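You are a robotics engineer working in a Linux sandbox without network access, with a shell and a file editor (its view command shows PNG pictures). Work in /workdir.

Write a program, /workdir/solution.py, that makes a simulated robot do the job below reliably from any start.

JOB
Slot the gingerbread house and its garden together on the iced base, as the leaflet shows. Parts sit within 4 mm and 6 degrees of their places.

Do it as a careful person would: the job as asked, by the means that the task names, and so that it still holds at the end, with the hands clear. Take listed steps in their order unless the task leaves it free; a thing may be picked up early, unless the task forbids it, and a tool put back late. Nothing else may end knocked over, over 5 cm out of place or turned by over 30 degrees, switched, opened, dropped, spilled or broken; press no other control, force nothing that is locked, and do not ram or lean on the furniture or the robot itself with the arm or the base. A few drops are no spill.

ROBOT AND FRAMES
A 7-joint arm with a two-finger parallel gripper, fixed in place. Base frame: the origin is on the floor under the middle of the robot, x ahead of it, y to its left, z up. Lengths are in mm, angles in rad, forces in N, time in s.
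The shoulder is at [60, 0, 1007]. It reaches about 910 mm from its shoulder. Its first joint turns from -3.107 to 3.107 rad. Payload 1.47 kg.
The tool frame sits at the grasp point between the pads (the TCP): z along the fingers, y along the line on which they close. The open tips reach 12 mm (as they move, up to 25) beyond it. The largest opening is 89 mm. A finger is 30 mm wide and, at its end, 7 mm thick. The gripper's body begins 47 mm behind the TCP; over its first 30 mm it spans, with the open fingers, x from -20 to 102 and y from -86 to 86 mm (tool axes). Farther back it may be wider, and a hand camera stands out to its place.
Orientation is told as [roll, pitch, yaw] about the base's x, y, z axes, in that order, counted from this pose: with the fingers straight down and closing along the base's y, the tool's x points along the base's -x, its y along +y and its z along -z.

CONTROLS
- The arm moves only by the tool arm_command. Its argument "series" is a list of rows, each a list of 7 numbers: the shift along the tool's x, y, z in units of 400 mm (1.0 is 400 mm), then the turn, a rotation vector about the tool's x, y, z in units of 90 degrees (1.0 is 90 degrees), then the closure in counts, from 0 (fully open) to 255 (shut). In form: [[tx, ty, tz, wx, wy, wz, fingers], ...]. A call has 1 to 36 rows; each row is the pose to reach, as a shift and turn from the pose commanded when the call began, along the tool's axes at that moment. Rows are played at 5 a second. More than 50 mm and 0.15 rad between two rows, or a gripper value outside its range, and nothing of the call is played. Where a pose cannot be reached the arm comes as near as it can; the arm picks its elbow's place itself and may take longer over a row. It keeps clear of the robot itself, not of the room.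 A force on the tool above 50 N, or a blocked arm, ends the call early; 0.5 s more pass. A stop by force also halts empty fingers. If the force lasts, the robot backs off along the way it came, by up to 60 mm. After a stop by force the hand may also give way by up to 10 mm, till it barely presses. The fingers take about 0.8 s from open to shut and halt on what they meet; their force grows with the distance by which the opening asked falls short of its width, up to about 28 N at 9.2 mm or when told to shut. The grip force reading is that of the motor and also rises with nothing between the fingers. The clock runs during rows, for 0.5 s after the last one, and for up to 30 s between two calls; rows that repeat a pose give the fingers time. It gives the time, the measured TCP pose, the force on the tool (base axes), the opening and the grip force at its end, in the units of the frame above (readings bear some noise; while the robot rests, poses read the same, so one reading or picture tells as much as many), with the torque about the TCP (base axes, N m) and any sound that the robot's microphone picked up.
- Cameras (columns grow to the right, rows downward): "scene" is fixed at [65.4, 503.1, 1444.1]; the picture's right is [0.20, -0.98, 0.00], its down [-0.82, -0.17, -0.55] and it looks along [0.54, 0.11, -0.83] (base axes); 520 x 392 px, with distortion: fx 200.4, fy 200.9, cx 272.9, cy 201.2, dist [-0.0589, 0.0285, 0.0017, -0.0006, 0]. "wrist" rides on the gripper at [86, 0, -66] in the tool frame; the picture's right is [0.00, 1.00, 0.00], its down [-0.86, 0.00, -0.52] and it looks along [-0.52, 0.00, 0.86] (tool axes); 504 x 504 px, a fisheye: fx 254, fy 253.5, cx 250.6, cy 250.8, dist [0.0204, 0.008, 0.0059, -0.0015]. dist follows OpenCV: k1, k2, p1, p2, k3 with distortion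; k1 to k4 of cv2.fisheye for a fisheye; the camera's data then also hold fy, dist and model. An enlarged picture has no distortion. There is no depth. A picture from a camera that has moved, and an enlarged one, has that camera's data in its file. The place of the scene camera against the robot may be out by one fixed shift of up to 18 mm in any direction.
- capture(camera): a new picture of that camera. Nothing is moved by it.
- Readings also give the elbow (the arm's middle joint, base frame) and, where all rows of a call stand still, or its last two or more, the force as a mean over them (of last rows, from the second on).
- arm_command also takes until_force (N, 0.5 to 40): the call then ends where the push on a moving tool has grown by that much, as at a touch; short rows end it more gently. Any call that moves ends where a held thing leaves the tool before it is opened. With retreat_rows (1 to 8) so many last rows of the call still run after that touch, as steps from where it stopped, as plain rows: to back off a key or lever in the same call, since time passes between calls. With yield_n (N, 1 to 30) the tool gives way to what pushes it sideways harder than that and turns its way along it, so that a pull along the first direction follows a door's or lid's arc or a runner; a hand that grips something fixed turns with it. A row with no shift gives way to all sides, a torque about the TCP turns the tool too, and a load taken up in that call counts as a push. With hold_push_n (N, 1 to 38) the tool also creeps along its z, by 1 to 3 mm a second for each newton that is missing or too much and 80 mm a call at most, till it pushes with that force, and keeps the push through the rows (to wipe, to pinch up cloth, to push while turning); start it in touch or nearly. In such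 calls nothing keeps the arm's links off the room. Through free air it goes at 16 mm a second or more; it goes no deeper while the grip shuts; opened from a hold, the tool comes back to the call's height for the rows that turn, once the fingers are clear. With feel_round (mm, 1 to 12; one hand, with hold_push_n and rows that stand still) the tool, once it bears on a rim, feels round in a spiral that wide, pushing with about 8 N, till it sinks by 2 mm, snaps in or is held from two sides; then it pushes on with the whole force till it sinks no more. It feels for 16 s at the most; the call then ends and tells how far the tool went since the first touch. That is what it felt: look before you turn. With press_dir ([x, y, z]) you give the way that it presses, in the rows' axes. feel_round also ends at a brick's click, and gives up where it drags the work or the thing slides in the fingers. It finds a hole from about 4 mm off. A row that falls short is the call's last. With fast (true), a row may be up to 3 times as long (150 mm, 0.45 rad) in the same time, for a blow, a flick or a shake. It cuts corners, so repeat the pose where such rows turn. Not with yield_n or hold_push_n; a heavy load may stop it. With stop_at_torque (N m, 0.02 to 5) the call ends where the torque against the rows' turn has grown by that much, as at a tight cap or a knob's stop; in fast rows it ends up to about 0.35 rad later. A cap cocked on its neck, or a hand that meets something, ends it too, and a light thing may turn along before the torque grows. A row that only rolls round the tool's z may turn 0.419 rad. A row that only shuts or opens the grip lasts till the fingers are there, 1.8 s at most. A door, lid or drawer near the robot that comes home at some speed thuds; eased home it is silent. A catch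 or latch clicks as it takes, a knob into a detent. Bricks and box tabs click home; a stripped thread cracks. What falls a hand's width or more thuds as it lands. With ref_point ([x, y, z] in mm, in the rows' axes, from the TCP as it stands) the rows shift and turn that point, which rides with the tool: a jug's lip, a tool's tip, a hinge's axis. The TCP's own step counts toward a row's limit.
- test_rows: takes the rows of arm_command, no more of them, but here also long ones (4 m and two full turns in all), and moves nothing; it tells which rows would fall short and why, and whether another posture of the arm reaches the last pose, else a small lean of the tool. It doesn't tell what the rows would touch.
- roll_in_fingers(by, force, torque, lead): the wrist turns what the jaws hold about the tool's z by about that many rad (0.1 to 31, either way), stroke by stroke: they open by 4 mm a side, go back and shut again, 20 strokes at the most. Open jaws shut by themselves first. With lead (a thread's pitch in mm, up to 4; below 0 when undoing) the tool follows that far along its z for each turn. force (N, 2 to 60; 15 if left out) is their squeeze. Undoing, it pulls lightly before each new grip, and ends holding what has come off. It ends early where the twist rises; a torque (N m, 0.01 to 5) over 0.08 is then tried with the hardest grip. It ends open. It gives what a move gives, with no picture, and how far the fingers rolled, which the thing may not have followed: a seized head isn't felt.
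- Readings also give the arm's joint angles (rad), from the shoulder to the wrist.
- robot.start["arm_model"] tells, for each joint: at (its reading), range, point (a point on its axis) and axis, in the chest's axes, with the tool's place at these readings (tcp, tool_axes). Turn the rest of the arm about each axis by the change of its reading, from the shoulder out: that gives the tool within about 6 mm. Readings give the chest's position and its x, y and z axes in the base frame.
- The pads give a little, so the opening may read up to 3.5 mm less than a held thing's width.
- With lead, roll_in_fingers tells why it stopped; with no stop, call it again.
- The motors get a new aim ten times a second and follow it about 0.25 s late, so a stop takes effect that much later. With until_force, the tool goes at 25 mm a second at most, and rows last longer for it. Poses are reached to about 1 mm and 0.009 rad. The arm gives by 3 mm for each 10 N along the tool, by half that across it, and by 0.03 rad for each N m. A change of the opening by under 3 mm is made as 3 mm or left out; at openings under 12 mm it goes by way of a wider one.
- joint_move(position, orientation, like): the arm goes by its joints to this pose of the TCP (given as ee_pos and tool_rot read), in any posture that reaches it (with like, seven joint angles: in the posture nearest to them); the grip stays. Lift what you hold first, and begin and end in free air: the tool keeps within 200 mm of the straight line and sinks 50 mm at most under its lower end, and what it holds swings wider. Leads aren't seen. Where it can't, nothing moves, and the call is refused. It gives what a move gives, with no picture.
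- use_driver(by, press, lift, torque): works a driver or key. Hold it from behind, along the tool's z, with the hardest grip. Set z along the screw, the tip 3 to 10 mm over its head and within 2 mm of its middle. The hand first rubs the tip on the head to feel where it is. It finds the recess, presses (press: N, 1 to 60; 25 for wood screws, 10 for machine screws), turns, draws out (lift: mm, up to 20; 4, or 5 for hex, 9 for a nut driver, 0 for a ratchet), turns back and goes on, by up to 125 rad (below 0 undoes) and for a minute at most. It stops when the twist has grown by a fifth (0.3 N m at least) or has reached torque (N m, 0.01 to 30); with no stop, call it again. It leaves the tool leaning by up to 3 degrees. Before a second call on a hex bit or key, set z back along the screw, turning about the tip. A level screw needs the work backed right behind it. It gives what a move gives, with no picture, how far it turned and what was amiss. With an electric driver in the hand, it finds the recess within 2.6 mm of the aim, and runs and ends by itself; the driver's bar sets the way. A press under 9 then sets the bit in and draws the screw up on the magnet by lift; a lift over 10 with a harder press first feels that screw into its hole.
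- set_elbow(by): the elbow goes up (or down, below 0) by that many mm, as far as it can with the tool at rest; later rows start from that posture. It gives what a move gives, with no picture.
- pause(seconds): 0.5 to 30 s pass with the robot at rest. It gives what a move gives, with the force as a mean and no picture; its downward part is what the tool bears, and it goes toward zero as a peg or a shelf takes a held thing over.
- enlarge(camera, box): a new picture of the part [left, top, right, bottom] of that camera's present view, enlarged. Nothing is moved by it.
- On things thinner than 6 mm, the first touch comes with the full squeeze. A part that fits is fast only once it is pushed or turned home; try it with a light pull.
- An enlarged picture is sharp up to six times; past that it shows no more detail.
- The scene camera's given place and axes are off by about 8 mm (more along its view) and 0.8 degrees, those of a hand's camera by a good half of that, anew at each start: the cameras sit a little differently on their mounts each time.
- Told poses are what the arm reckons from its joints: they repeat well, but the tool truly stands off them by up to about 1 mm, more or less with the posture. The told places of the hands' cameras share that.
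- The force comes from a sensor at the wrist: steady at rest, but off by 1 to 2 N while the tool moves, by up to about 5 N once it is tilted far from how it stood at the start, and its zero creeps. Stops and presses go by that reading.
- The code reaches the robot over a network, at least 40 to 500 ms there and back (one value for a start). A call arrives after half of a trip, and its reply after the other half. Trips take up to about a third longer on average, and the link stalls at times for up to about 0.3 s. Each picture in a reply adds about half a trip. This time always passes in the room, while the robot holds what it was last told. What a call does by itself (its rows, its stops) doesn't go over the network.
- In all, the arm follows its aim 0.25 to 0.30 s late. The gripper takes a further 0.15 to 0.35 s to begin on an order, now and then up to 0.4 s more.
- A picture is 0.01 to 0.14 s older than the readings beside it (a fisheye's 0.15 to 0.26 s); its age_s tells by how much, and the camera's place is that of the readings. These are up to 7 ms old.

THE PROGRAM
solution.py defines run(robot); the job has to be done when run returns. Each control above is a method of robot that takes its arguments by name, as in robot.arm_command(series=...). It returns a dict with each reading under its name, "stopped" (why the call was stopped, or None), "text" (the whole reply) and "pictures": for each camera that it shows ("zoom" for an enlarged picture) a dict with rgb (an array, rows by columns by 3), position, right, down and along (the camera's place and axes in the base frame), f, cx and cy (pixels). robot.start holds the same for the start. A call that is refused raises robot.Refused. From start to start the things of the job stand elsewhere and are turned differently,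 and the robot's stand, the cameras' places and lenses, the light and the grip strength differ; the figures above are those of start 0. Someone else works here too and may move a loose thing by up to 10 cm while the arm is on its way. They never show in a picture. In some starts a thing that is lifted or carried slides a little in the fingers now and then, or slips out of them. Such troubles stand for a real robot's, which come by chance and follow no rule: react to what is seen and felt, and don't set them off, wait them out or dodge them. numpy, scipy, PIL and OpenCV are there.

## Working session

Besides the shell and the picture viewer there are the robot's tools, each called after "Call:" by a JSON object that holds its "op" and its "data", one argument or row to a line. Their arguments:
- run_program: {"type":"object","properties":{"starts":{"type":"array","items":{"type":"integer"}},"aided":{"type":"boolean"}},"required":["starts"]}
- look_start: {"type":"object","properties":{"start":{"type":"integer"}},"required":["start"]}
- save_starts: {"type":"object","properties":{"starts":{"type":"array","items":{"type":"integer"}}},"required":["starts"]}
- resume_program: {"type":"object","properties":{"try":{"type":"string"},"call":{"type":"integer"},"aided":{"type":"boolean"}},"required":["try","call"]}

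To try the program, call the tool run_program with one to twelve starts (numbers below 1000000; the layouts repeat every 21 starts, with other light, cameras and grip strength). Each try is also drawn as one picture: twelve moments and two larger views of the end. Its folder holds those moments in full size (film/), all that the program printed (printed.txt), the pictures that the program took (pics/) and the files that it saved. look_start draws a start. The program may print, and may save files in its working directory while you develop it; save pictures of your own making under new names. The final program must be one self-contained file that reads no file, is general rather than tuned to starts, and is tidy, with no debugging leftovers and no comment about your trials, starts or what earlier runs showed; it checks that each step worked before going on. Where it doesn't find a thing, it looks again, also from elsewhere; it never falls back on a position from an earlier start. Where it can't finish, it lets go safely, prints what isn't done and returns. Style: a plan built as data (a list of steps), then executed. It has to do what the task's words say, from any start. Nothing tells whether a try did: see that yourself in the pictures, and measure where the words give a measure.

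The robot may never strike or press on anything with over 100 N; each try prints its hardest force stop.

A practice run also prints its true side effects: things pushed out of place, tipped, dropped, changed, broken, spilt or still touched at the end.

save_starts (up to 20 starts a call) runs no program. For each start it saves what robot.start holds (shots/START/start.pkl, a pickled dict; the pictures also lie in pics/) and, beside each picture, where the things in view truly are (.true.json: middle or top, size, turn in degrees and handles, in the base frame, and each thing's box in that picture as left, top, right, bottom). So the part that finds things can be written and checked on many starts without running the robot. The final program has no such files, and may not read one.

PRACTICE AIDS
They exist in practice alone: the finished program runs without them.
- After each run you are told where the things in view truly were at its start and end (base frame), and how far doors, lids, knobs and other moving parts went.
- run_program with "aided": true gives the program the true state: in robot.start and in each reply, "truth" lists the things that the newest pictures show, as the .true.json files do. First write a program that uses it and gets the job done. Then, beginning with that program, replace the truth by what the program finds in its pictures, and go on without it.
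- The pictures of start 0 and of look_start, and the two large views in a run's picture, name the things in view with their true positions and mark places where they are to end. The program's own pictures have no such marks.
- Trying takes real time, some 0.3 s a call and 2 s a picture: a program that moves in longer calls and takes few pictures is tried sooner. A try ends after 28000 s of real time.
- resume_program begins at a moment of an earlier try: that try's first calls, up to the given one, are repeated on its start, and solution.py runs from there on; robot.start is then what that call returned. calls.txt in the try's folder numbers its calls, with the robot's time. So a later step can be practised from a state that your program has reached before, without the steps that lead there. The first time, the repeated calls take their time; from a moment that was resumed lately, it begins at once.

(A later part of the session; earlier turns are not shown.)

Call:
{"op": "run_program", "data": {
  "starts": [161,164,151,152,153,154,155,156,157,158]
}}

```text
start 161: the program ran to its end; ended at 1380 s after 600 calls; force stops 0; side effects: none; picture: runs/051_start161/film.png
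truly, at the start (base frame, mm): iced house base middle [430.0, 83.0, 750.0], turned -97.0 degrees; gingerbread side wall middle [465.0, 490.0, 780.0], turned -79.0 degrees; gingerbread gable middle [524.0, 502.0, 803.0], turned -79.0 degrees; dark tree half middle [400.0, 513.0, 782.0], turned -79.0 degrees; light tree half middle [424.0, 381.0, 787.0], turned -79.0 degrees; gingerbread fence middle [347.0, 468.0, 767.0], turned -79.0 degrees; gingerbread roof panel middle [483.0, -172.0, 772.0], turned -90.0 degrees; candy cane middle [370.0, -150.0, 782.0], turned -90.0 degrees; gingerbread side wall middle [489.0, 361.0, 780.0], turned -79.0 degrees; gingerbread gable middle [548.0, 372.0, 803.0], turned -79.0 degrees; dark tree half middle [412.0, 448.0, 782.0], turned -79.0 degrees; light tree half middle [437.0, 316.0, 787.0], turned -79.0 degrees; gingerbread fence middle [371.0, 338.0, 767.0], turned -79.0 degrees; gingerbread roof panel middle [482.0, -300.0, 772.0], turned -90.0 degrees; candy cane middle [370.0, -210.0, 782.0], turned -90.0 degrees; chocolate door middle [305.0, 393.0, 773.0], turned -79.0 degrees
truly, at the end (base frame, mm): iced house base middle [430.0, 83.0, 750.0], turned -97.0 degrees; gingerbread side wall middle [465.0, 33.0, 783.0], turned -7.0 degrees; gingerbread gable middle [431.0, 84.0, 806.0], turned 83.0 degrees; dark tree half middle [383.0, -14.0, 785.0], turned 83.0 degrees; light tree half middle [408.0, 189.0, 790.0], turned 173.0 degrees; gingerbread fence middle [328.0, 18.0, 770.0], turned -97.0 degrees; gingerbread roof panel middle [475.0, 122.0, 840.0], turned 83.0 degrees; candy cane middle [380.0, 135.0, 784.0], turned 82.0 degrees; gingerbread side wall middle [476.0, 123.0, 783.0], turned 173.0 degrees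; gingerbread gable middle [510.0, 73.0, 806.0], turned 83.0 degrees; dark tree half middle [408.0, 189.0, 785.0], turned -97.0 degrees; light tree half middle [384.0, -13.0, 790.0], turned 173.0 degrees; gingerbread fence middle [347.0, 173.0, 770.0], turned -97.0 degrees; gingerbread roof panel middle [465.0, 35.0, 840.0], turned 83.0 degrees; candy cane middle [366.0, 46.0, 784.0], turned -97.0 degrees; chocolate door middle [419.0, 86.0, 776.0], turned -97.0 degrees
The house and its garden are built.

start 164: the program ran to its end; ended at 1071 s after 568 calls; force stops 0; side effects: none; picture: runs/051_start164/film.png
truly, at the start (base frame, mm): iced house base middle [495.0, 311.0, 750.0], turned -47.0 degrees; gingerbread side wall middle [234.0, 647.0, 780.0], turned -35.0 degrees; gingerbread gable middle [268.0, 697.0, 803.0], turned -35.0 degrees; dark tree half middle [172.0, 618.0, 782.0], turned -35.0 degrees; light tree half middle [282.0, 541.0, 787.0], turned -35.0 degrees; gingerbread fence middle [166.0, 549.0, 767.0], turned -35.0 degrees; gingerbread roof panel middle [713.0, 118.0, 772.0], turned -48.0 degrees; candy cane middle [615.0, 58.0, 782.0], turned -48.0 degrees; gingerbread side wall middle [342.0, 572.0, 780.0], turned -35.0 degrees; gingerbread gable middle [377.0, 621.0, 803.0], turned -35.0 degrees; dark tree half middle [226.0, 580.0, 782.0], turned -35.0 degrees; light tree half middle [336.0, 503.0, 787.0], turned -35.0 degrees; gingerbread fence middle [274.0, 474.0, 767.0], turned -35.0 degrees; gingerbread roof panel middle [800.0, 23.0, 772.0], turned -48.0 degrees; candy cane middle [656.0, 14.0, 782.0], turned -48.0 degrees; chocolate door middle [188.0, 466.0, 773.0], turned -35.0 degrees
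truly, at the end (base frame, mm): iced house base middle [495.0, 311.0, 750.0], turned -47.0 degrees; gingerbread side wall middle [555.0, 305.0, 783.0], turned -137.0 degrees; gingerbread gable middle [495.0, 311.0, 806.0], turned 133.0 degrees; dark tree half middle [539.0, 213.0, 785.0], turned 133.0 degrees; light tree half middle [400.0, 363.0, 790.0], turned 42.0 degrees; gingerbread fence middle [479.0, 190.0, 770.0], turned -47.0 degrees; gingerbread roof panel middle [495.0, 371.0, 840.0], turned -47.0 degrees; candy cane middle [422.0, 306.0, 784.0], turned 132.0 degrees; gingerbread side wall middle [494.0, 372.0, 783.0], turned 43.0 degrees; gingerbread gable middle [554.0, 366.0, 806.0], turned -47.0 degrees; dark tree half middle [400.0, 362.0, 785.0], turned -47.0 degrees; light tree half middle [539.0, 213.0, 790.0], turned 42.0 degrees; gingerbread fence middle [372.0, 304.0, 770.0], turned -48.0 degrees; gingerbread roof panel middle [554.0, 306.0, 840.0], turned -47.0 degrees; candy cane middle [482.0, 238.0, 784.0], turned -48.0 degrees; chocolate door middle [486.0, 304.0, 776.0], turned -48.0 degrees
The house and its garden are built.

start 151: the program ran to its end; ended at 1594 s after 738 calls; force stops 0; side effects: none; picture: runs/051_start151/film.png
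truly, at the start (base frame, mm): iced house base middle [526.0, 57.0, 750.0], turned -92.0 degrees; gingerbread side wall middle [665.0, 431.0, 780.0], turned -92.0 degrees; gingerbread gable middle [725.0, 430.0, 803.0], turned -92.0 degrees; dark tree half middle [606.0, 467.0, 782.0], turned -92.0 degrees; light tree half middle [603.0, 333.0, 787.0], turned -92.0 degrees; gingerbread fence middle [545.0, 434.0, 767.0], turned -92.0 degrees; gingerbread roof panel middle [588.0, -176.0, 772.0], turned -90.0 degrees; candy cane middle [475.0, -154.0, 782.0], turned -90.0 degrees; gingerbread side wall middle [662.0, 299.0, 780.0], turned -92.0 degrees; gingerbread gable middle [722.0, 298.0, 803.0], turned -92.0 degrees; dark tree half middle [605.0, 401.0, 782.0], turned -92.0 degrees; light tree half middle [601.0, 267.0, 787.0], turned -92.0 degrees; gingerbread fence middle [542.0, 303.0, 767.0], turned -92.0 degrees; gingerbread roof panel middle [588.0, -304.0, 772.0], turned -90.0 degrees; candy cane middle [475.0, -214.0, 782.0], turned -90.0 degrees; chocolate door middle [489.0, 370.0, 773.0], turned -92.0 degrees
truly, at the end (base frame, mm): iced house base middle [526.0, 57.0, 750.0], turned -92.0 degrees; gingerbread side wall middle [565.0, 10.0, 783.0], turned -1.0 degrees; gingerbread gable middle [527.0, 56.0, 806.0], turned -92.0 degrees; dark tree half middle [488.0, -44.0, 785.0], turned 88.0 degrees; light tree half middle [495.0, 160.0, 790.0], turned -2.0 degrees; gingerbread fence middle [430.0, -18.0, 770.0], turned 88.0 degrees; gingerbread roof panel middle [567.0, 99.0, 840.0], turned 89.0 degrees; candy cane middle [470.0, 104.0, 784.0], turned 86.0 degrees; gingerbread side wall middle [567.0, 101.0, 783.0], turned -1.0 degrees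; gingerbread gable middle [607.0, 54.0, 806.0], turned -92.0 degrees; dark tree half middle [494.0, 160.0, 785.0], turned -92.0 degrees; light tree half middle [488.0, -44.0, 790.0], turned -2.0 degrees; gingerbread fence middle [435.0, 138.0, 770.0], turned 88.0 degrees; gingerbread roof panel middle [564.0, 12.0, 840.0], turned 89.0 degrees; candy cane middle [466.0, 13.0, 784.0], turned -91.0 degrees; chocolate door middle [513.0, 57.0, 776.0], turned 88.0 degrees
The house and its garden are built.

start 152: the program ran to its end; ended at 1664 s after 766 calls; force stops 0; side effects: none; picture: runs/051_start152/film.png
truly, at the start (base frame, mm): iced house base middle [510.0, 115.0, 750.0], turned -90.0 degrees; gingerbread side wall middle [594.0, 493.0, 780.0], turned -100.0 degrees; gingerbread gable middle [653.0, 482.0, 803.0], turned -100.0 degrees; dark tree half middle [542.0, 538.0, 782.0], turned -101.0 degrees; light tree half middle [517.0, 406.0, 787.0], turned -100.0 degrees; gingerbread fence middle [476.0, 515.0, 767.0], turned -100.0 degrees; gingerbread roof panel middle [520.0, -117.0, 772.0], turned -89.0 degrees; candy cane middle [406.0, -98.0, 782.0], turned -89.0 degrees; gingerbread side wall middle [570.0, 364.0, 780.0], turned -100.0 degrees; gingerbread gable middle [629.0, 353.0, 803.0], turned -100.0 degrees; dark tree half middle [530.0, 473.0, 782.0], turned -100.0 degrees; light tree half middle [505.0, 341.0, 787.0], turned -100.0 degrees; gingerbread fence middle [452.0, 385.0, 767.0], turned -100.0 degrees; gingerbread roof panel middle [523.0, -245.0, 772.0], turned -89.0 degrees; candy cane middle [408.0, -158.0, 782.0], turned -89.0 degrees; chocolate door middle [410.0, 460.0, 773.0], turned -100.0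 degrees
truly, at the end (base frame, mm): iced house base middle [510.0, 115.0, 750.0], turned -90.0 degrees; gingerbread side wall middle [550.0, 69.0, 783.0], turned 0.0 degrees; gingerbread gable middle [510.0, 114.0, 806.0], turned -90.0 degrees; dark tree half middle [475.0, 13.0, 785.0], turned -90.0 degrees; light tree half middle [476.0, 216.0, 790.0], turned 0.0 degrees; gingerbread fence middle [417.0, 37.0, 770.0], turned 90.0 degrees; gingerbread roof panel middle [550.0, 157.0, 840.0], turned 90.0 degrees; candy cane middle [452.0, 160.0, 784.0], turned 88.0 degrees; gingerbread side wall middle [550.0, 159.0, 783.0], turned 0.0 degrees; gingerbread gable middle [591.0, 114.0, 806.0], turned 90.0 degrees; dark tree half middle [476.0, 217.0, 785.0], turned -90.0 degrees; light tree half middle [474.0, 13.0, 790.0], turned 0.0 degrees; gingerbread fence middle [416.0, 193.0, 770.0], turned 90.0 degrees; gingerbread roof panel middle [550.0, 70.0, 840.0], turned 90.0 degrees; candy cane middle [451.0, 70.0, 784.0], turned -90.0 degrees; chocolate door middle [499.0, 114.0, 776.0], turned 90.0 degrees
The house and its garden are built.

start 153: the program ran to its end; ended at 1292 s after 718 calls; force stops 0; side effects: none; picture: runs/051_start153/film.png
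truly, at the start (base frame, mm): iced house base middle [473.0, 120.0, 750.0], turned 180.0 degrees; gingerbread side wall middle [635.0, 463.0, 780.0], turned -93.0 degrees; gingerbread gable middle [695.0, 460.0, 803.0], turned -93.0 degrees; dark tree half middle [577.0, 500.0, 782.0], turned -93.0 degrees; light tree half middle [570.0, 366.0, 787.0], turned -93.0 degrees; gingerbread fence middle [515.0, 469.0, 767.0], turned -93.0 degrees; gingerbread roof panel middle [519.0, -117.0, 772.0], turned -94.0 degrees; candy cane middle [408.0, -87.0, 782.0], turned -94.0 degrees; gingerbread side wall middle [628.0, 331.0, 780.0], turned -93.0 degrees; gingerbread gable middle [688.0, 328.0, 803.0], turned -93.0 degrees; dark tree half middle [574.0, 434.0, 782.0], turned -93.0 degrees; light tree half middle [566.0, 300.0, 787.0], turned -93.0 degrees; gingerbread fence middle [508.0, 338.0, 767.0], turned -93.0 degrees; gingerbread roof panel middle [510.0, -245.0, 772.0], turned -94.0 degrees; candy cane middle [404.0, -147.0, 782.0], turned -94.0 degrees; chocolate door middle [457.0, 407.0, 773.0], turned -93.0 degrees
truly, at the end (base frame, mm): iced house base middle [473.0, 120.0, 750.0], turned 180.0 degrees; gingerbread side wall middle [428.0, 81.0, 783.0], turned 90.0 degrees; gingerbread gable middle [473.0, 121.0, 806.0], turned 0.0 degrees; dark tree half middle [371.0, 156.0, 785.0], turned 0.0 degrees; light tree half middle [575.0, 155.0, 790.0], turned -90.0 degrees; gingerbread fence middle [395.0, 215.0, 770.0], turned 180.0 degrees; gingerbread roof panel middle [516.0, 81.0, 840.0], turned 0.0 degrees; candy cane middle [518.0, 178.0, 784.0], turned 2.0 degrees; gingerbread side wall middle [518.0, 81.0, 783.0], turned -90.0 degrees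; gingerbread gable middle [472.0, 41.0, 806.0], turned 0.0 degrees; dark tree half middle [575.0, 155.0, 785.0], turned -180.0 degrees; light tree half middle [371.0, 156.0, 790.0], turned 90.0 degrees; gingerbread fence middle [551.0, 214.0, 770.0], turned -180.0 degrees; gingerbread roof panel middle [429.0, 81.0, 840.0], turned 0.0 degrees; candy cane middle [428.0, 179.0, 784.0], turned 180.0 degrees; chocolate door middle [473.0, 133.0, 776.0], turned 180.0 degrees
The house and its garden are built.

start 154: the program ran to its end; ended at 1377 s after 591 calls; force stops 0; side effects: none; picture: runs/051_start154/film.png
truly, at the start (base frame, mm): iced house base middle [448.0, 396.0, 750.0], turned -40.0 degrees; gingerbread side wall middle [159.0, 724.0, 780.0], turned -21.0 degrees; gingerbread gable middle [180.0, 780.0, 803.0], turned -21.0 degrees; dark tree half middle [106.0, 680.0, 782.0], turned -21.0 degrees; light tree half middle [232.0, 633.0, 787.0], turned -21.0 degrees; gingerbread fence middle [117.0, 612.0, 767.0], turned -21.0 degrees; gingerbread roof panel middle [694.0, 230.0, 772.0], turned -48.0 degrees; candy cane middle [595.0, 170.0, 782.0], turned -48.0 degrees; gingerbread side wall middle [283.0, 677.0, 780.0], turned -21.0 degrees; gingerbread gable middle [304.0, 734.0, 803.0], turned -21.0 degrees; dark tree half middle [168.0, 656.0, 782.0], turned -21.0 degrees; light tree half middle [293.0, 609.0, 787.0], turned -21.0 degrees; gingerbread fence middle [240.0, 565.0, 767.0], turned -21.0 degrees; gingerbread roof panel middle [780.0, 134.0, 772.0], turned -48.0 degrees; candy cane middle [635.0, 126.0, 782.0], turned -48.0 degrees; chocolate door middle [159.0, 537.0, 773.0], turned -21.0 degrees
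truly, at the end (base frame, mm): iced house base middle [448.0, 396.0, 750.0], turned -40.0 degrees; gingerbread side wall middle [508.0, 398.0, 783.0], turned -130.0 degrees; gingerbread gable middle [449.0, 396.0, 806.0], turned 140.0 degrees; dark tree half middle [505.0, 304.0, 785.0], turned 140.0 degrees; light tree half middle [348.0, 435.0, 790.0], turned 50.0 degrees; gingerbread fence middle [448.0, 274.0, 770.0], turned -40.0 degrees; gingerbread roof panel middle [441.0, 455.0, 840.0], turned -40.0 degrees; candy cane middle [376.0, 380.0, 784.0], turned 140.0 degrees; gingerbread side wall middle [439.0, 456.0, 783.0], turned -130.0 degrees; gingerbread gable middle [499.0, 457.0, 806.0], turned -40.0 degrees; dark tree half middle [348.0, 434.0, 785.0], turned -40.0 degrees; light tree half middle [504.0, 304.0, 790.0], turned 50.0 degrees; gingerbread fence middle [328.0, 374.0, 770.0], turned 140.0 degrees; gingerbread roof panel middle [507.0, 398.0, 840.0], turned -40.0 degrees; candy cane middle [445.0, 322.0, 784.0], turned -41.0 degrees; chocolate door middle [441.0, 387.0, 776.0], turned -40.0 degrees
The house and its garden are built.

start 155: the program ran to its end; ended at 1421 s after 633 calls; force stops 0; side effects: none; picture: runs/051_start155/film.png
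truly, at the start (base frame, mm): iced house base middle [530.0, 199.0, 750.0], turned -53.0 degrees; gingerbread side wall middle [385.0, 606.0, 780.0], turned -57.0 degrees; gingerbread gable middle [435.0, 639.0, 803.0], turned -57.0 degrees; dark tree half middle [316.0, 602.0, 782.0], turned -57.0 degrees; light tree half middle [389.0, 490.0, 787.0], turned -57.0 degrees; gingerbread fence middle [284.0, 541.0, 767.0], turned -57.0 degrees; gingerbread roof panel middle [752.0, 79.0, 772.0], turned -45.0 degrees; candy cane middle [657.0, 15.0, 782.0], turned -45.0 degrees; gingerbread side wall middle [457.0, 495.0, 780.0], turned -57.0 degrees; gingerbread gable middle [507.0, 528.0, 803.0], turned -57.0 degrees; dark tree half middle [352.0, 547.0, 782.0], turned -57.0 degrees; light tree half middle [425.0, 434.0, 787.0], turned -57.0 degrees; gingerbread fence middle [356.0, 430.0, 767.0], turned -57.0 degrees; gingerbread roof panel middle [843.0, -11.0, 772.0], turned -45.0 degrees; candy cane middle [699.0, -27.0, 782.0], turned -45.0 degrees; chocolate door middle [274.0, 455.0, 773.0], turned -57.0 degrees
truly, at the end (base frame, mm): iced house base middle [531.0, 199.0, 750.0], turned -53.0 degrees; gingerbread side wall middle [590.0, 188.0, 783.0], turned 37.0 degrees; gingerbread gable middle [530.0, 200.0, 806.0], turned -53.0 degrees; dark tree half middle [565.0, 97.0, 785.0], turned 128.0 degrees; light tree half middle [441.0, 259.0, 790.0], turned 38.0 degrees; gingerbread fence middle [504.0, 81.0, 770.0], turned -52.0 degrees; gingerbread roof panel middle [537.0, 259.0, 840.0], turned -53.0 degrees; candy cane middle [456.0, 199.0, 784.0], turned 128.0 degrees; gingerbread side wall middle [535.0, 260.0, 783.0], turned -142.0 degrees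; gingerbread gable middle [594.0, 248.0, 806.0], turned 127.0 degrees; dark tree half middle [441.0, 260.0, 785.0], turned -53.0 degrees; light tree half middle [565.0, 97.0, 790.0], turned 38.0 degrees; gingerbread fence middle [409.0, 205.0, 770.0], turned -52.0 degrees; gingerbread roof panel middle [588.0, 189.0, 840.0], turned -53.0 degrees; candy cane middle [511.0, 128.0, 784.0], turned -52.0 degrees; chocolate door middle [521.0, 193.0, 776.0], turned -53.0 degrees
The house and its garden are built.

start 156: the program ran to its end; ended at 1105 s after 602 calls; force stops 0; side effects: none; picture: runs/051_start156/film.png
truly, at the start (base frame, mm): iced house base middle [378.0, 401.0, 750.0], turned -145.0 degrees; gingerbread side wall middle [191.0, 764.0, 780.0], turned -65.0 degrees; gingerbread gable middle [246.0, 789.0, 803.0], turned -65.0 degrees; dark tree half middle [122.0, 770.0, 782.0], turned -65.0 degrees; light tree half middle [178.0, 648.0, 787.0], turned -65.0 degrees; gingerbread fence middle [82.0, 714.0, 767.0], turned -65.0 degrees; gingerbread roof panel middle [606.0, 294.0, 772.0], turned -45.0 degrees; candy cane middle [510.0, 230.0, 782.0], turned -45.0 degrees; gingerbread side wall middle [246.0, 644.0, 780.0], turned -65.0 degrees; gingerbread gable middle [301.0, 669.0, 803.0], turned -65.0 degrees; dark tree half middle [150.0, 710.0, 782.0], turned -65.0 degrees; light tree half middle [206.0, 588.0, 787.0], turned -65.0 degrees; gingerbread fence middle [137.0, 594.0, 767.0], turned -65.0 degrees; gingerbread roof panel middle [696.0, 203.0, 772.0], turned -45.0 degrees; candy cane middle [553.0, 187.0, 782.0], turned -45.0 degrees; chocolate door middle [60.0, 631.0, 773.0], turned -65.0 degrees
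truly, at the end (base frame, mm): iced house base middle [378.0, 401.0, 750.0], turned -145.0 degrees; gingerbread side wall middle [365.0, 342.0, 783.0], turned -55.0 degrees; gingerbread gable middle [377.0, 401.0, 806.0], turned 35.0 degrees; dark tree half middle [275.0, 370.0, 785.0], turned 35.0 degrees; light tree half middle [441.0, 488.0, 790.0], turned 125.0 degrees; gingerbread fence middle [260.0, 432.0, 770.0], turned 35.0 degrees; gingerbread roof panel middle [436.0, 394.0, 840.0], turned -145.0 degrees; candy cane middle [381.0, 474.0, 784.0], turned 36.0 degrees; gingerbread gable middle [424.0, 336.0, 806.0], turned 35.0 degrees; dark tree half middle [441.0, 488.0, 785.0], turned 36.0 degrees; light tree half middle [275.0, 371.0, 790.0], turned -55.0 degrees; gingerbread fence middle [387.0, 523.0, 770.0], turned -145.0 degrees; gingerbread roof panel middle [365.0, 343.0, 840.0], turned -145.0 degrees; candy cane middle [308.0, 421.0, 784.0], turned -144.0 degrees; chocolate door middle [371.0, 411.0, 776.0], turned -144.0 degrees; sugar snowman middle [509.0, 409.0, 781.0], turned -144.0 degrees
The house and its garden are built.

start 157: the program ran to its end; ended at 1401 s after 678 calls; force stops 0; side effects: none; picture: runs/051_start157/film.png
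truly, at the start (base frame, mm): iced house base middle [448.0, 328.0, 750.0], turned -45.0 degrees; gingerbread side wall middle [199.0, 680.0, 780.0], turned -22.0 degrees; gingerbread gable middle [221.0, 736.0, 803.0], turned -22.0 degrees; dark tree half middle [145.0, 637.0, 782.0], turned -22.0 degrees; light tree half middle [270.0, 587.0, 787.0], turned -22.0 degrees; gingerbread fence middle [155.0, 568.0, 767.0], turned -22.0 degrees; gingerbread roof panel middle [652.0, 189.0, 772.0], turned -43.0 degrees; candy cane middle [559.0, 121.0, 782.0], turned -43.0 degrees; gingerbread side wall middle [322.0, 631.0, 780.0], turned -22.0 degrees; gingerbread gable middle [344.0, 687.0, 803.0], turned -22.0 degrees; dark tree half middle [207.0, 612.0, 782.0], turned -22.0 degrees; light tree half middle [331.0, 563.0, 787.0], turned -22.0 degrees; gingerbread fence middle [278.0, 520.0, 767.0], turned -22.0 degrees; gingerbread roof panel middle [746.0, 103.0, 772.0], turned -43.0 degrees; candy cane middle [603.0, 81.0, 782.0], turned -43.0 degrees; chocolate door middle [196.0, 493.0, 773.0], turned -22.0 degrees
truly, at the end (base frame, mm): iced house base middle [448.0, 328.0, 750.0], turned -45.0 degrees; gingerbread side wall middle [508.0, 324.0, 783.0], turned 45.0 degrees; gingerbread gable middle [448.0, 328.0, 806.0], turned -45.0 degrees; dark tree half middle [495.0, 231.0, 785.0], turned 135.0 degrees; light tree half middle [351.0, 375.0, 790.0], turned 45.0 degrees; gingerbread fence middle [436.0, 206.0, 770.0], turned -45.0 degrees; gingerbread roof panel middle [444.0, 386.0, 840.0], turned 135.0 degrees; candy cane middle [375.0, 318.0, 784.0], turned 134.0 degrees; gingerbread side wall middle [444.0, 388.0, 783.0], turned -135.0 degrees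; gingerbread gable middle [504.0, 385.0, 806.0], turned -45.0 degrees; dark tree half middle [351.0, 376.0, 785.0], turned -45.0 degrees; light tree half middle [496.0, 231.0, 790.0], turned 45.0 degrees; gingerbread fence middle [326.0, 317.0, 770.0], turned -45.0 degrees; gingerbread roof panel middle [506.0, 325.0, 840.0], turned 135.0 degrees; candy cane middle [438.0, 254.0, 784.0], turned -45.0 degrees; chocolate door middle [440.0, 319.0, 776.0], turned -45.0 degrees
The house and its garden are built.

start 158: the program ran to its end; ended at 1539 s after 781 calls; force stops 0; side effects: none; picture: runs/051_start158/film.png
truly, at the start (base frame, mm): iced house base middle [453.0, 329.0, 750.0], turned -48.0 degrees; gingerbread side wall middle [262.0, 673.0, 780.0], turned -43.0 degrees; gingerbread gable middle [303.0, 717.0, 803.0], turned -43.0 degrees; dark tree half middle [196.0, 653.0, 782.0], turned -43.0 degrees; light tree half middle [293.0, 561.0, 787.0], turned -43.0 degrees; gingerbread fence middle [179.0, 586.0, 767.0], turned -43.0 degrees; gingerbread roof panel middle [649.0, 157.0, 772.0], turned -34.0 degrees; candy cane middle [567.0, 76.0, 782.0], turned -34.0 degrees; gingerbread side wall middle [358.0, 582.0, 780.0], turned -43.0 degrees; gingerbread gable middle [399.0, 626.0, 803.0], turned -43.0 degrees; dark tree half middle [244.0, 607.0, 782.0], turned -43.0 degrees; light tree half middle [341.0, 516.0, 787.0], turned -43.0 degrees; gingerbread fence middle [275.0, 495.0, 767.0], turned -43.0 degrees; gingerbread roof panel middle [755.0, 84.0, 772.0], turned -34.0 degrees; candy cane middle [616.0, 42.0, 782.0], turned -34.0 degrees; chocolate door middle [190.0, 500.0, 773.0], turned -43.0 degrees
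truly, at the end (base frame, mm): iced house base middle [453.0, 329.0, 750.0], turned -48.0 degrees; gingerbread side wall middle [513.0, 323.0, 783.0], turned 42.0 degrees; gingerbread gable middle [454.0, 329.0, 806.0], turned 133.0 degrees; dark tree half middle [497.0, 230.0, 785.0], turned 132.0 degrees; light tree half middle [359.0, 381.0, 790.0], turned 42.0 degrees; gingerbread fence middle [436.0, 209.0, 770.0], turned -47.0 degrees; gingerbread roof panel middle [453.0, 388.0, 840.0], turned -47.0 degrees; candy cane middle [380.0, 324.0, 784.0], turned 133.0 degrees; gingerbread side wall middle [452.0, 389.0, 783.0], turned 42.0 degrees; gingerbread gable middle [512.0, 383.0, 806.0], turned -47.0 degrees; dark tree half middle [358.0, 381.0, 785.0], turned -48.0 degrees; light tree half middle [497.0, 230.0, 790.0], turned 43.0 degrees; gingerbread fence middle [331.0, 323.0, 770.0], turned -48.0 degrees; gingerbread roof panel middle [512.0, 324.0, 840.0], turned -47.0 degrees; candy cane middle [440.0, 256.0, 784.0], turned -47.0 degrees; chocolate door middle [445.0, 321.0, 776.0], turned -48.0 degrees
The house and its garden are built.
```

```bash
cd /workdir; cat dev/check.py; ls runs/051_start161 | grep -v fit; for r in runs/051_*; do echo "== $r"; grep -E "TROUBLE|STOP|PEAK|inspected.*False" $r/dev.log | cut -c1-110 | awk '{$1=$1};1' | paste -sd'|' | cut -c1-1500; grep DONE $r/dev.log | grep -v "rounds 1$" | sed 's/\[.*\]//' | awk '{$1=$1};1'| paste -sd'|'; done
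```

```text
"""paste-free check: reads the 'truly, at the end' line from stdin and prints the errors against the places"""
import sys,re,numpy as np
G={'side wall':[(-45,40,22,90),(45,40,22,90)],'gable':[(0,0,45,0),(0,80,45,0)],'door':[(0,-12,15,0)],'dark tree half':[(-102,-35,24,0),(102,-35,24,0)],'light tree half':[(-102,-35,29,90),(102,-35,29,90)],'fence':[(-78,-94,9,0),(78,-94,9,0)],'roof panel':[(-43.5,40,79,0),(43.5,40,79,0)],'cane':[(-45.5,-58,23,0),(45.5,-58,23,0)],'snowman':[(-112,70,20,0)],'chimney':[(0,40,116,0)]}
for line in sys.stdin:
    T=[(n.strip(),np.array(eval(p)),float(a)) for n,p,a in re.findall(r'([a-z ]+) middle (\[.*?\]), turned (-?[\d.]+)',line)]
    if not T: continue
    b=[t for t in T if 'base' in t[0]][0]; a=np.radians(b[2]); R=np.array([[np.cos(a),np.sin(a)],[-np.sin(a),np.cos(a)]]); out=[]
    for n,p,t in T:
        for k,g in G.items():
            if n.endswith(k):
                q=np.r_[R@(p-b[1])[:2],p[2]-761]; x=min(g,key=lambda x:np.linalg.norm(q-x[:3])); out.append((np.linalg.norm(q-x[:3]),abs((t-b[2]-x[3]+90)%180-90),k))
    print(len(out),'worst %.1f mm %s'%max(out)[::2],'| %.0f deg %s'%max(o[1:] for o in out))
calls.txt
dev.log
film
film.png
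looks.pkl
pics
printed.txt
solution.py
states.pkl
== runs/051_start151
212.1 STOP stopped in row 8: the force on the tool changed by as much as was aske [0.1, 0.1, 0.3] w 4.8|264.7 STOP stopped in row 10: the force on the tool changed by as much as was ask [0.1, -0.1, 0.7] w 5.2|317.6 STOP stopped in row 10: the force on the tool changed by as much as was ask [0.4, 0.1, 1.1] w 6.1|369.2 STOP stopped in row 8: the force on the tool changed by as much as was aske [-0.1, -0.4, 0.8] w 4.8|425.8 STOP stopped in row 10: the force on the tool changed by as much as was ask [0.0, -0.1, 0.7] w 4.8|460.8 TROUBLE the fingers missed the snowman|516.6 inspected left candy cane False|529.9 inspected right candy cane False|538.8 TROUBLE the snowman isn't where it was|583.6 inspected right candy cane False|607.5 TROUBLE the fingers missed the snowman|652.0 inspected right candy cane False|717.1 STOP stopped in row 10: the force on the tool changed by as much as was ask [0.1, -0.2, 1.3] w 22.5|782.6 STOP stopped in row 3: the force on the tool changed by as much as was aske [-0.1, -0.2, 1.1] w 17.2|798.2 STOP stopped in row 7: the force on the tool changed by as much as was aske [-0.2, -0.7, 1.0] w 17.2|858.6 STOP stopped in row 13: the force on the tool changed by as much as was ask [-0.1, -0.8, 1.1] w 17.2|988.2 STOP stopped in row 9: the force on the tool changed by as much as was aske [-0.3, -0.5, 0.9] w 5.7|1081.7 STOP stopped in row 11: the force on the tool changed by as much as was ask [0.0, -0.1, 1.3] w 4.8|1148.3 STOP stopped in row 9: the force on the 
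735.6 DONE snowman rounds 7
== runs/051_start152
188.6 STOP stopped in row 10: the force on the tool changed by as much as was ask [0.6, -0.2, 0.9] w 5.7|296.1 STOP stopped in row 9: the force on the tool changed by as much as was aske [0.2, 0.0, 0.6] w 5.2|348.2 STOP stopped in row 10: the force on the tool changed by as much as was ask [0.4, 0.4, 0.3] w 6.0|392.0 STOP stopped in row 22: the force on the tool changed by as much as was ask [0.5, 0.0, 0.4] w 5.7|425.3 STOP stopped in row 9: the force on the tool changed by as much as was aske [0.1, -0.1, 0.6] w 5.7|503.8 STOP stopped in row 6: the force on the tool changed by as much as was aske [0.2, -0.2, 0.6] w 5.7|563.1 STOP stopped in row 9: the force on the tool changed by as much as was aske [0.1, -0.1, 0.8] w 22.9|657.1 STOP stopped in row 7: the force on the tool changed by as much as was aske [0.3, -0.2, 0.1] w 17.2|684.8 TROUBLE the right roof panel isn't where it was|754.3 inspected chimney False|779.5 STOP stopped in row 15: the held thing left the tool; the commanded pose is [0.5, -0.2, 0.2] w 10.9|779.5 TROUBLE the arm didn't get through|871.0 inspected chimney False|878.8 inspected left candy cane False|891.9 inspected right candy cane False|940.7 STOP stopped in row 12: the force on the tool changed by as much as was ask [0.9, -0.7, 0.3] w 17.2|965.3 TROUBLE the chimney isn't where it was|1080.8 STOP stopped in row 9: the force on the tool changed by as much as was aske [-0.2, -0.8, 0.7] w 5.7|1133.4 STOP stopped in row 10: the force on the tool changed by a
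957.0 DONE right roof panel rounds 5|1023.6 DONE chimney rounds 2
== runs/051_start153
170.9 STOP stopped in row 9: the force on the tool changed by as much as was aske [-0.1, 0.3, 0.5] w 5.6|217.0 STOP stopped in row 9: the force on the tool changed by as much as was aske [-0.6, -0.1, 0.7] w 5.6|261.9 STOP stopped in row 11: the force on the tool changed by as much as was ask [-0.8, 0.1, 1.0] w 6.1|320.3 STOP stopped in row 9: the force on the tool changed by as much as was aske [-0.2, 0.0, 1.3] w 5.6|377.4 STOP stopped in row 10: the force on the tool changed by as much as was ask [-0.1, -0.4, 0.2] w 5.6|505.2 STOP stopped in row 10: the force on the tool changed by as much as was ask [0.2, 0.2, 0.8] w 22.4|560.3 STOP stopped in row 12: the force on the tool changed by as much as was ask [-0.8, -0.5, -0.1] w 17.3|615.7 STOP stopped in row 12: the force on the tool changed by as much as was ask [1.0, 0.4, -1.1] w 16.8|663.4 TROUBLE the chimney isn't where it was put|724.2 STOP stopped in row 10: the force on the tool changed by as much as was ask [0.3, 0.1, 0.4] w 5.6|771.7 STOP stopped in row 10: the force on the tool changed by as much as was ask [0.5, -0.3, 0.4] w 5.6|834.8 STOP stopped in row 10: the force on the tool changed by as much as was ask [0.4, 0.1, 1.3] w 5.6|889.3 STOP stopped in row 9: the force on the tool changed by as much as was aske [0.4, -0.1, 0.7] w 5.6|941.3 STOP stopped in row 10: the force on the tool changed by as much as was ask [-0.2, -0.6, 1.0] w 8.0|986.6 STOP stopped in row 4: the force on the tool changed by as much as was aske

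== runs/051_start154
219.8 STOP stopped in row 10: the force on the tool changed by as much as was ask [-0.1, 0.2, 0.9] w 4.7|279.2 STOP stopped in row 9: the force on the tool changed by as much as was aske [-0.3, 0.5, 0.9] w 4.7|332.3 STOP stopped in row 10: the force on the tool changed by as much as was ask [-0.1, 0.0, 1.0] w 5.9|394.1 STOP stopped in row 9: the force on the tool changed by as much as was aske [0.8, -0.1, -0.5] w 4.7|456.8 STOP stopped in row 9: the force on the tool changed by as much as was aske [-1.6, 0.4, 2.1] w 4.7|528.9 STOP stopped in row 10: the force on the tool changed by as much as was ask [-0.3, -0.1, 0.4] w 22.6|594.5 STOP stopped in row 14: the force on the tool changed by as much as was ask [-1.7, 0.4, 2.4] w 17.2|652.5 STOP stopped in row 14: the force on the tool changed by as much as was ask [1.2, -0.1, -0.9] w 17.2|764.6 STOP stopped in row 10: the force on the tool changed by as much as was ask [-0.4, -0.1, 0.9] w 4.7|823.8 STOP stopped in row 10: the force on the tool changed by as much as was ask [-0.9, 0.0, 1.1] w 4.7|889.3 STOP stopped in row 9: the force on the tool changed by as much as was aske [-0.4, 0.0, 0.1] w 4.3|956.9 STOP stopped in row 10: the force on the tool changed by as much as was ask [-1.0, -0.2, 0.8] w 4.7|1059.2 STOP stopped in row 9: the force on the tool changed by as much as was aske [-0.8, 0.2, 0.8] w 8.2|1117.5 STOP stopped in row 11: the force on the tool changed by as much as was ask [-0.1, -0.1, -0.2] w 8.2|1175.7 STOP stoppe

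== runs/051_start155
179.0 STOP stopped in row 10: the force on the tool changed by as much as was ask [-0.7, 0.4, 1.1] w 5.1|244.2 STOP stopped in row 10: the force on the tool changed by as much as was ask [0.2, 0.7, 1.0] w 4.7|296.6 STOP stopped in row 9: the force on the tool changed by as much as was aske [-0.2, -0.7, 0.0] w 5.9|376.9 STOP stopped in row 8: the force on the tool changed by as much as was aske [-0.5, -0.1, 1.2] w 5.5|437.3 STOP stopped in row 9: the force on the tool changed by as much as was aske [-0.3, -0.1, 0.9] w 5.5|471.6 STOP stopped in row 4: the held thing left the tool; the commanded pose is [-0.1, 0.1, 0.6] w 14.8|471.6 TROUBLE the arm didn't get through|526.2 inspected left candy cane False|587.6 STOP stopped in row 9: the force on the tool changed by as much as was aske [-0.2, 0.0, 1.7] w 23.0|636.7 STOP stopped in row 6: the held thing left the tool; the commanded pose is [-0.4, -0.3, 0.7] w 13.3|636.7 TROUBLE the arm didn't get through|699.1 STOP stopped in row 13: the force on the tool changed by as much as was ask [0.1, -0.2, 1.1] w 17.2|762.3 STOP stopped in row 13: the force on the tool changed by as much as was ask [-0.2, -0.5, 0.3] w 17.2|867.0 STOP stopped in row 10: the force on the tool changed by as much as was ask [-0.4, 0.1, 1.0] w 4.3|945.7 STOP stopped in row 10: the force on the tool changed by as much as was ask [-0.6, 0.3, 1.5] w 4.3|1007.0 STOP stopped in row 9: the force on the tool changed by as much as was aske [-0.4, 0.0, 0.7] w 4.3|1068.9 
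606.0 DONE snowman rounds 3|706.9 DONE left roof panel rounds 2
== runs/051_start156
152.9 STOP stopped in row 9: the force on the tool changed by as much as was aske [0.1, -0.8, 0.9] w 5.5|198.9 STOP stopped in row 8: the force on the tool changed by as much as was aske [-0.2, 0.0, 0.2] w 5.5|242.4 STOP stopped in row 11: the force on the tool changed by as much as was ask [0.2, -0.1, 0.4] w 6.0|294.8 STOP stopped in row 9: the force on the tool changed by as much as was aske [0.3, -0.1, 0.0] w 5.5|359.1 STOP stopped in row 10: the force on the tool changed by as much as was ask [0.2, 0.3, 0.3] w 5.3|415.9 STOP stopped in row 9: the force on the tool changed by as much as was aske [0.2, 0.2, 0.6] w 24.7|527.6 STOP stopped in row 6: the force on the tool changed by as much as was aske [0.4, -0.1, 0.5] w 17.3|581.2 STOP stopped in row 13: the force on the tool changed by as much as was ask [0.5, -0.5, -0.1] w 17.3|659.9 STOP stopped in row 11: the force on the tool changed by as much as was ask [0.4, -0.4, 1.1] w 5.5|702.5 STOP stopped in row 10: the force on the tool changed by as much as was ask [0.3, -0.2, 1.3] w 5.5|757.8 STOP stopped in row 10: the force on the tool changed by as much as was ask [0.3, -0.7, 1.4] w 5.5|812.5 STOP stopped in row 10: the force on the tool changed by as much as was ask [0.5, -0.4, 1.1] w 5.5|862.2 STOP stopped in row 10: the force on the tool changed by as much as was ask [0.7, -0.3, 1.0] w 7.9|906.2 STOP stopped in row 10: the force on the tool changed by as much as was ask [0.5, -0.4, 0.7] w 7.9|951.3 STOP stopped in row 9:
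533.6 DONE left roof panel rounds 2
== runs/051_start157
199.8 STOP stopped in row 3: the force on the tool changed by as much as was aske [-0.9, 0.6, -1.6] w 4.8|249.6 STOP stopped in row 9: the force on the tool changed by as much as was aske [-0.7, 1.0, -0.7] w 4.8|309.7 STOP stopped in row 9: the force on the tool changed by as much as was aske [-1.0, 0.9, -0.6] w 5.2|401.0 STOP stopped in row 11: the force on the tool changed by as much as was ask [-0.6, 0.1, -0.1] w 6.0|453.9 STOP stopped in row 9: the force on the tool changed by as much as was aske [-0.8, 0.0, -0.5] w 5.2|513.0 STOP stopped in row 10: the force on the tool changed by as much as was ask [-2.2, 0.5, -1.5] w 5.2|569.6 STOP stopped in row 6: the force on the tool changed by as much as was aske [-1.0, 0.1, 0.2] w 22.0|639.9 STOP stopped in row 6: the force on the tool changed by as much as was aske [-0.7, 0.5, -0.7] w 22.0|702.8 STOP stopped in row 10: the force on the tool changed by as much as was ask [2.6, 0.1, 0.2] w 16.8|760.8 STOP stopped in row 12: the force on the tool changed by as much as was ask [-3.1, -0.4, -3.8] w 16.8|871.4 STOP stopped in row 11: the force on the tool changed by as much as was ask [-0.7, 0.1, 0.5] w 5.2|931.1 STOP stopped in row 10: the force on the tool changed by as much as was ask [-0.8, 0.2, 0.1] w 5.2|1007.1 STOP stopped in row 11: the force on the tool changed by as much as was ask [-0.6, 0.0, 0.2] w 5.2|1067.7 STOP stopped in row 10: the force on the tool changed by as much as was ask [-0.7, 0.5, 0.1] w 5.2|1177.0 STOP stop
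656.8 DONE snowman rounds 2
== runs/051_start158
193.2 STOP stopped in row 9: the force on the tool changed by as much as was aske [0.7, -0.1, 0.7] w 5.5|245.4 STOP stopped in row 4: the force on the tool changed by as much as was aske [0.7, -0.2, 0.7] w 5.5|290.0 STOP stopped in row 9: the force on the tool changed by as much as was aske [0.6, -0.8, 0.6] w 5.5|386.7 STOP stopped in row 10: the force on the tool changed by as much as was ask [0.0, -0.8, 0.9] w 5.9|438.9 STOP stopped in row 11: the force on the tool changed by as much as was ask [0.3, -0.5, 1.0] w 5.5|501.3 STOP stopped in row 10: the force on the tool changed by as much as was ask [0.6, -1.0, 0.7] w 5.5|537.0 TROUBLE the fingers missed the snowman|620.3 STOP stopped in row 8: the force on the tool changed by as much as was aske [0.2, -1.0, 1.4] w 22.4|701.8 STOP stopped in row 14: the force on the tool changed by as much as was ask [0.1, -1.5, 0.6] w 17.2|754.6 STOP stopped in row 11: the force on the tool changed by as much as was ask [1.3, -0.6, 1.9] w 17.2|867.5 STOP stopped in row 11: the force on the tool changed by as much as was ask [0.3, -1.0, 1.6] w 5.5|919.2 STOP stopped in row 10: the force on the tool changed by as much as was ask [-0.1, -1.0, 1.5] w 5.5|979.0 STOP stopped in row 10: the force on the tool changed by as much as was ask [0.1, -1.1, 0.8] w 5.5|1034.6 STOP stopped in row 10: the force on the tool changed by as much as was ask [0.2, -1.2, 1.0] w 5.5|1314.6 STOP stopped in row 10: the force on the tool changed by as much as was ask [0
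642.2 DONE snowman rounds 3
== runs/051_start161
199.9 STOP stopped in row 10: the force on the tool changed by as much as was ask [-0.1, 0.2, -0.4] w 5.3|252.7 STOP stopped in row 9: the force on the tool changed by as much as was aske [-0.7, 0.5, 1.2] w 4.8|313.9 STOP stopped in row 10: the force on the tool changed by as much as was ask [-0.1, 0.0, 0.5] w 6.0|390.2 STOP stopped in row 3: the force on the tool changed by as much as was aske [0.1, -1.2, 0.5] w 5.3|424.4 STOP stopped in row 9: the force on the tool changed by as much as was aske [0.0, 0.3, 0.4] w 5.3|484.9 STOP stopped in row 10: the force on the tool changed by as much as was ask [0.2, -0.3, 0.8] w 5.3|542.0 STOP stopped in row 8: the force on the tool changed by as much as was aske [0.1, -0.1, 1.0] w 21.6|613.6 STOP stopped in row 14: the force on the tool changed by as much as was ask [-0.1, 0.4, 1.4] w 17.2|679.1 STOP stopped in row 12: the force on the tool changed by as much as was ask [0.4, -0.2, 0.5] w 16.8|790.0 STOP stopped in row 10: the force on the tool changed by as much as was ask [-0.1, 0.0, 1.0] w 5.3|854.6 STOP stopped in row 10: the force on the tool changed by as much as was ask [-0.2, 0.3, 0.5] w 5.5|926.2 STOP stopped in row 9: the force on the tool changed by as much as was aske [-0.1, 0.5, 0.2] w 5.5|988.2 STOP stopped in row 9: the force on the tool changed by as much as was aske [-0.2, 0.8, 0.6] w 5.3|1053.3 STOP stopped in row 8: the force on the tool changed by as much as was aske [-0.1, 0.7, 0.7] w 8.1|1168.4 STOP stopped in row

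== runs/051_start164
157.9 STOP stopped in row 8: the force on the tool changed by as much as was aske [0.2, 0.1, -0.2] w 5.5|202.4 STOP stopped in row 8: the force on the tool changed by as much as was aske [-0.4, -0.1, 0.2] w 5.5|244.9 STOP stopped in row 10: the force on the tool changed by as much as was ask [-0.5, -0.2, 0.7] w 6.1|294.9 STOP stopped in row 8: the force on the tool changed by as much as was aske [-0.7, -0.4, -0.2] w 5.5|349.7 STOP stopped in row 9: the force on the tool changed by as much as was aske [-0.5, 0.0, 0.2] w 5.5|400.3 STOP stopped in row 6: the force on the tool changed by as much as was aske [-0.5, -0.2, 0.8] w 22.9|453.9 STOP stopped in row 3: the force on the tool changed by as much as was aske [-0.1, 0.3, 0.0] w 16.8|468.9 STOP stopped in row 14: the force on the tool changed by as much as was ask [-0.3, 0.1, 1.1] w 17.1|515.2 STOP stopped in row 12: the force on the tool changed by as much as was ask [0.0, -0.5, 1.0] w 16.8|608.2 STOP stopped in row 10: the force on the tool changed by as much as was ask [-0.2, 0.0, 0.4] w 5.5|658.0 STOP stopped in row 11: the force on the tool changed by as much as was ask [-0.7, -0.3, 1.3] w 5.5|709.4 STOP stopped in row 10: the force on the tool changed by as much as was ask [-0.3, -0.2, 1.0] w 5.5|761.1 STOP stopped in row 9: the force on the tool changed by as much as was aske [-0.4, 0.1, 0.7] w 5.5|818.6 STOP stopped in row 10: the force on the tool changed by as much as was ask [-0.3, 0.4, 1.7] w 8.1|868.9 STOP stopped 
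```

```bash
cd /workdir; for f in runs/0*/dev.log; do awk '/MOVE/{m=$0} /examined.*TRUE/{ if (m ~ /cane/) print FILENAME, $0}' $f; done | cut -c1-170 | tail -30
```

```text
runs/040_start65/dev.log 1217.0   examined True [-0.7 -0.7  0.4  0.8  5.6  1.1] TRUE [-0.4  0.2  0.5] yaw -1.4 tilt 6
runs/040_start66/dev.log 1068.0   examined True [-1.  -0.3  1.   0.4  5.9 -0.1] TRUE [-1.   0.5 -0.6] yaw 0.8 tilt 6
runs/040_start66/dev.log 1124.6   examined True [-0.7  0.3  0.4  1.5  5.7  0.4] TRUE [-0.3 -0.   0.1] yaw -0.8 tilt 6
runs/040_start70/dev.log 1053.5   examined True [-0.4  0.4  0.5 -0.6  5.5 -0.3] TRUE [-0.3  0.3  0. ] yaw -0.1 tilt 6
runs/040_start70/dev.log 1099.8   examined True [ 0.4 -0.5  0.4 -0.2 -0.1  0.6] TRUE [-1.   0.9  0. ] yaw -1.1 tilt 1
runs/040_start70/dev.log 1108.7   examined True [ 0.5  0.2 -0.   0.2 -0.1  1.8] TRUE [-0.6  0.8  0.5] yaw -2.3 tilt 1
runs/040_start70/dev.log 1152.9   examined True [-0.6 -0.3  0.6 -1.7  5.5  0.2] TRUE [-0.9  0.5 -0.2] yaw -0.6 tilt 6
runs/040_start71/dev.log  918.0   examined True [-0.8 -0.2  0.5 -1.9  5.7 -0.3] TRUE [0.1 0.9 1.1] yaw -0.1 tilt 6
runs/040_start71/dev.log  967.2   examined True [-0.5 -0.4  0.6 -0.2  5.6  0.2] TRUE [-0.8  0.4  0.9] yaw -0.8 tilt 6
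runs/040_start73/dev.log  912.5   examined False [-0.  0.  0. -0.  0. -0.] TRUE [-14.4  -0.8 -11.6] yaw -89.1 tilt 90
runs/040_start73/dev.log  967.7   examined True [ 28.5  -0.3  14.    1.  -91.5   1.1] TRUE [-1.4  0.3  1.2] yaw -88.2 tilt 90
runs/040_start73/dev.log  982.1   examined True [ 0.6  1.1  0.  -0.1 -0.2  0.5] TRUE [-0.2  0.3 -0.8] yaw -0.6 tilt 0
runs/040_start73/dev.log  991.5   examined True [-0.1 -0.3  0.5  0.2  0.2 -1.4] TRUE [ 0.8 -0.3 -1.7] yaw 1.2 tilt 0
runs/040_start73/dev.log 1035.4   examined True [ 27.5   1.   14.1   1.7 -90.4  -1.1] TRUE [-2.7 -0.   0.6] yaw 13.5 tilt 90
runs/040_start73/dev.log 1052.3   examined True [-0.3  0.1  0.3  0.3 -0.  -1.3] TRUE [ 0.7 -0.3 -1.6] yaw 1.3 tilt 0
runs/040_start73/dev.log 1078.8   examined True [-0.5 -0.2 -0.4 -0.  -0.2 -0.7] TRUE [ 1.4  0.8 -0.4] yaw 0.5 tilt 0
runs/040_start73/dev.log 1094.3   examined True [ 0.2 -0.5 -0.3  0.1 -1.   0.9] TRUE [-0.   0.3 -0.4] yaw -1.0 tilt 0
runs/040_start73/dev.log 1124.0   examined True [ 0.9 -0.3 -0.1 -0.1 -0.2  0.2] TRUE [ 0.2 -1.3 -0.7] yaw -0.3 tilt 0
runs/040_start73/dev.log 1173.5   examined True [ 27.4   0.7  13.9   1.9 -90.3  -0.9] TRUE [-2.5 -0.1  0.6] yaw 11.9 tilt 90
runs/040_start73/dev.log 1190.9   examined True [-0.2  0.3  0.3  0.5 -0.  -2.1] TRUE [ 0.7 -0.4 -1.6] yaw 2.0 tilt 0
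runs/040_start73/dev.log 1204.6   examined True [-0.3 -0.4 -0.1 -0.1  0.1  0. ] TRUE [-0.4  0.1 -0.6] yaw -0.2 tilt 0
runs/040_start73/dev.log 1254.4   examined True [ 27.5   0.5  13.6   1.3 -90.7  -0.4] TRUE [-2.  -0.2  0.7] yaw 36.1 tilt 90
runs/040_start73/dev.log 1271.9   examined True [-0.3  0.   0.3  0.2 -0.  -1.5] TRUE [ 1.  -0.3 -1.6] yaw 1.3 tilt 0
runs/040_start73/dev.log 1287.7   examined True [-0.3 -0.  -0.2  0.3  0.2  0.5] TRUE [-0.4  0.  -0.6] yaw -0.6 tilt 0
runs/040_start73/dev.log 1333.6   examined True [ 27.4   0.5  14.1   1.7 -90.5  -0.8] TRUE [-2.7 -0.2  0.6] yaw 17.6 tilt 90
runs/040_start73/dev.log 1351.0   examined True [-0.3  0.1  0.3  0.2 -0.  -1.3] TRUE [ 0.7 -0.3 -1.5] yaw 1.2 tilt 0
runs/040_start73/dev.log 1366.9   examined True [-0.3 -0.3 -0.1 -0.   0.1  0.1] TRUE [-0.2 -0.1 -0.6] yaw -0.3 tilt 0
runs/040_start73/dev.log 1418.1   examined True [ 2.5  0.6  0.4  0.7 -2.5 -0.3] TRUE [-0.5 -0.4 -0.9] yaw 0.2 tilt 0
runs/040_start73/dev.log 1426.7   examined True [ 1.3 -0.4  0.5 -0.5 -1.3 -1.1] TRUE [-0.3 -0.2 -0.9] yaw 1.0 tilt 0
runs/040_start73/dev.log 1475.7   examined True [ 1.4  0.3  0.4  0.1  3.6 -0.1] TRUE [-0.6  0.3 -1. ] yaw 0.0 tilt 6
```

```bash
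cd /workdir; ls dev | tr '\n' ' '; grep -l -i "cane" dev/*.py | tr '\n' ' '; echo; grep -n -i "cane" src/20_shapes.py; sed -n 1,127p src/20_shapes.py | grep -n -i -A6 "^BASE\|^CANE\|^DEPTH\|STOCK_DEPTH ="
```

```text
S.py T.py _state.py b38.py b39.py b41.py b44.py b45.py ba0.py bias.py chain.py chains.py check.py drops.py dropstats.py ed.py fits.py hooks.py kin.py lay.py lib0.py log.sh mem.py mkresume.py pics.py probes.py rec.py sec.sh story.sh t1.py t10.py t11.py t12.py t13.py t14.py t15.py t16.py t17.py t18.py t19.py t2.py t20.py t21.py t22.py t23.py t24.py t25.py t3.py t30.py t31.py t32.py t33.py t34.py t4.py t40.py t42.py t43.py t44.py t45.py t46.py t47.py t48.py t49.py t5.py t50.py t51.py t52.py t53.py t54.py t55.py t56.py t57.py t58.py t59.py t6.py t60.py t61.py t62.py t63.py t64.py t65.py t66.py t7.py t70.py t71.py t72.py t73.py t8.py t9.py true_canes.pkl unused.py util.py which.py x1.py x10.py x11.py x12.py x13.py x14.py x15.py x16.py x2.py x20.py x21.py x3.py x4.py x41.py x5.py x6.py x7.py x8.py x9.py xh.py dev/check.py dev/probes.py dev/t11.py dev/t22.py dev/t24.py dev/t3.py dev/t30.py dev/t31.py dev/t47.py dev/t48.py dev/t61.py dev/t62.py dev/x14.py dev/x2.py dev/x20.py dev/x21.py dev/x6.py 
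59:def candy_cane():
92:CANE = candy_cane()
12:DEPTH = 9.0
13:STOCK_DEPTH = 11.0
14-SLOPE = 40 * DEG
15-UPRIGHT = turn(X, np.pi / 2)
16-SIDEWAYS = pose(np.c_[Y, Z, X])
17-
18-
19-def plate(colour, half):
--
92:CANE = candy_cane()
93-SNOWMAN = sugar_snowman()
94:BASE = iced_base()
95-RACK = parts_rack()
96-TRAY = Shape(prism(MINT, rectangle(271, 300, 0, -68, 12), -BOARD, 0, [circle(4.5, x, -113) for x in (-95.7, -35.7)],
97-                   spacing=3, rims_only=True))
98-LEANING = turn(X, 60 * DEG)
99-LEAFLET = Shape(prism(PLAIN, rectangle(430, 305, 0, 150), -4, 4, frame=LEANING, spacing=4),
100-                prism(PLAIN, rectangle(430, 150, 0, 75), 0, 3, spacing=8))
```

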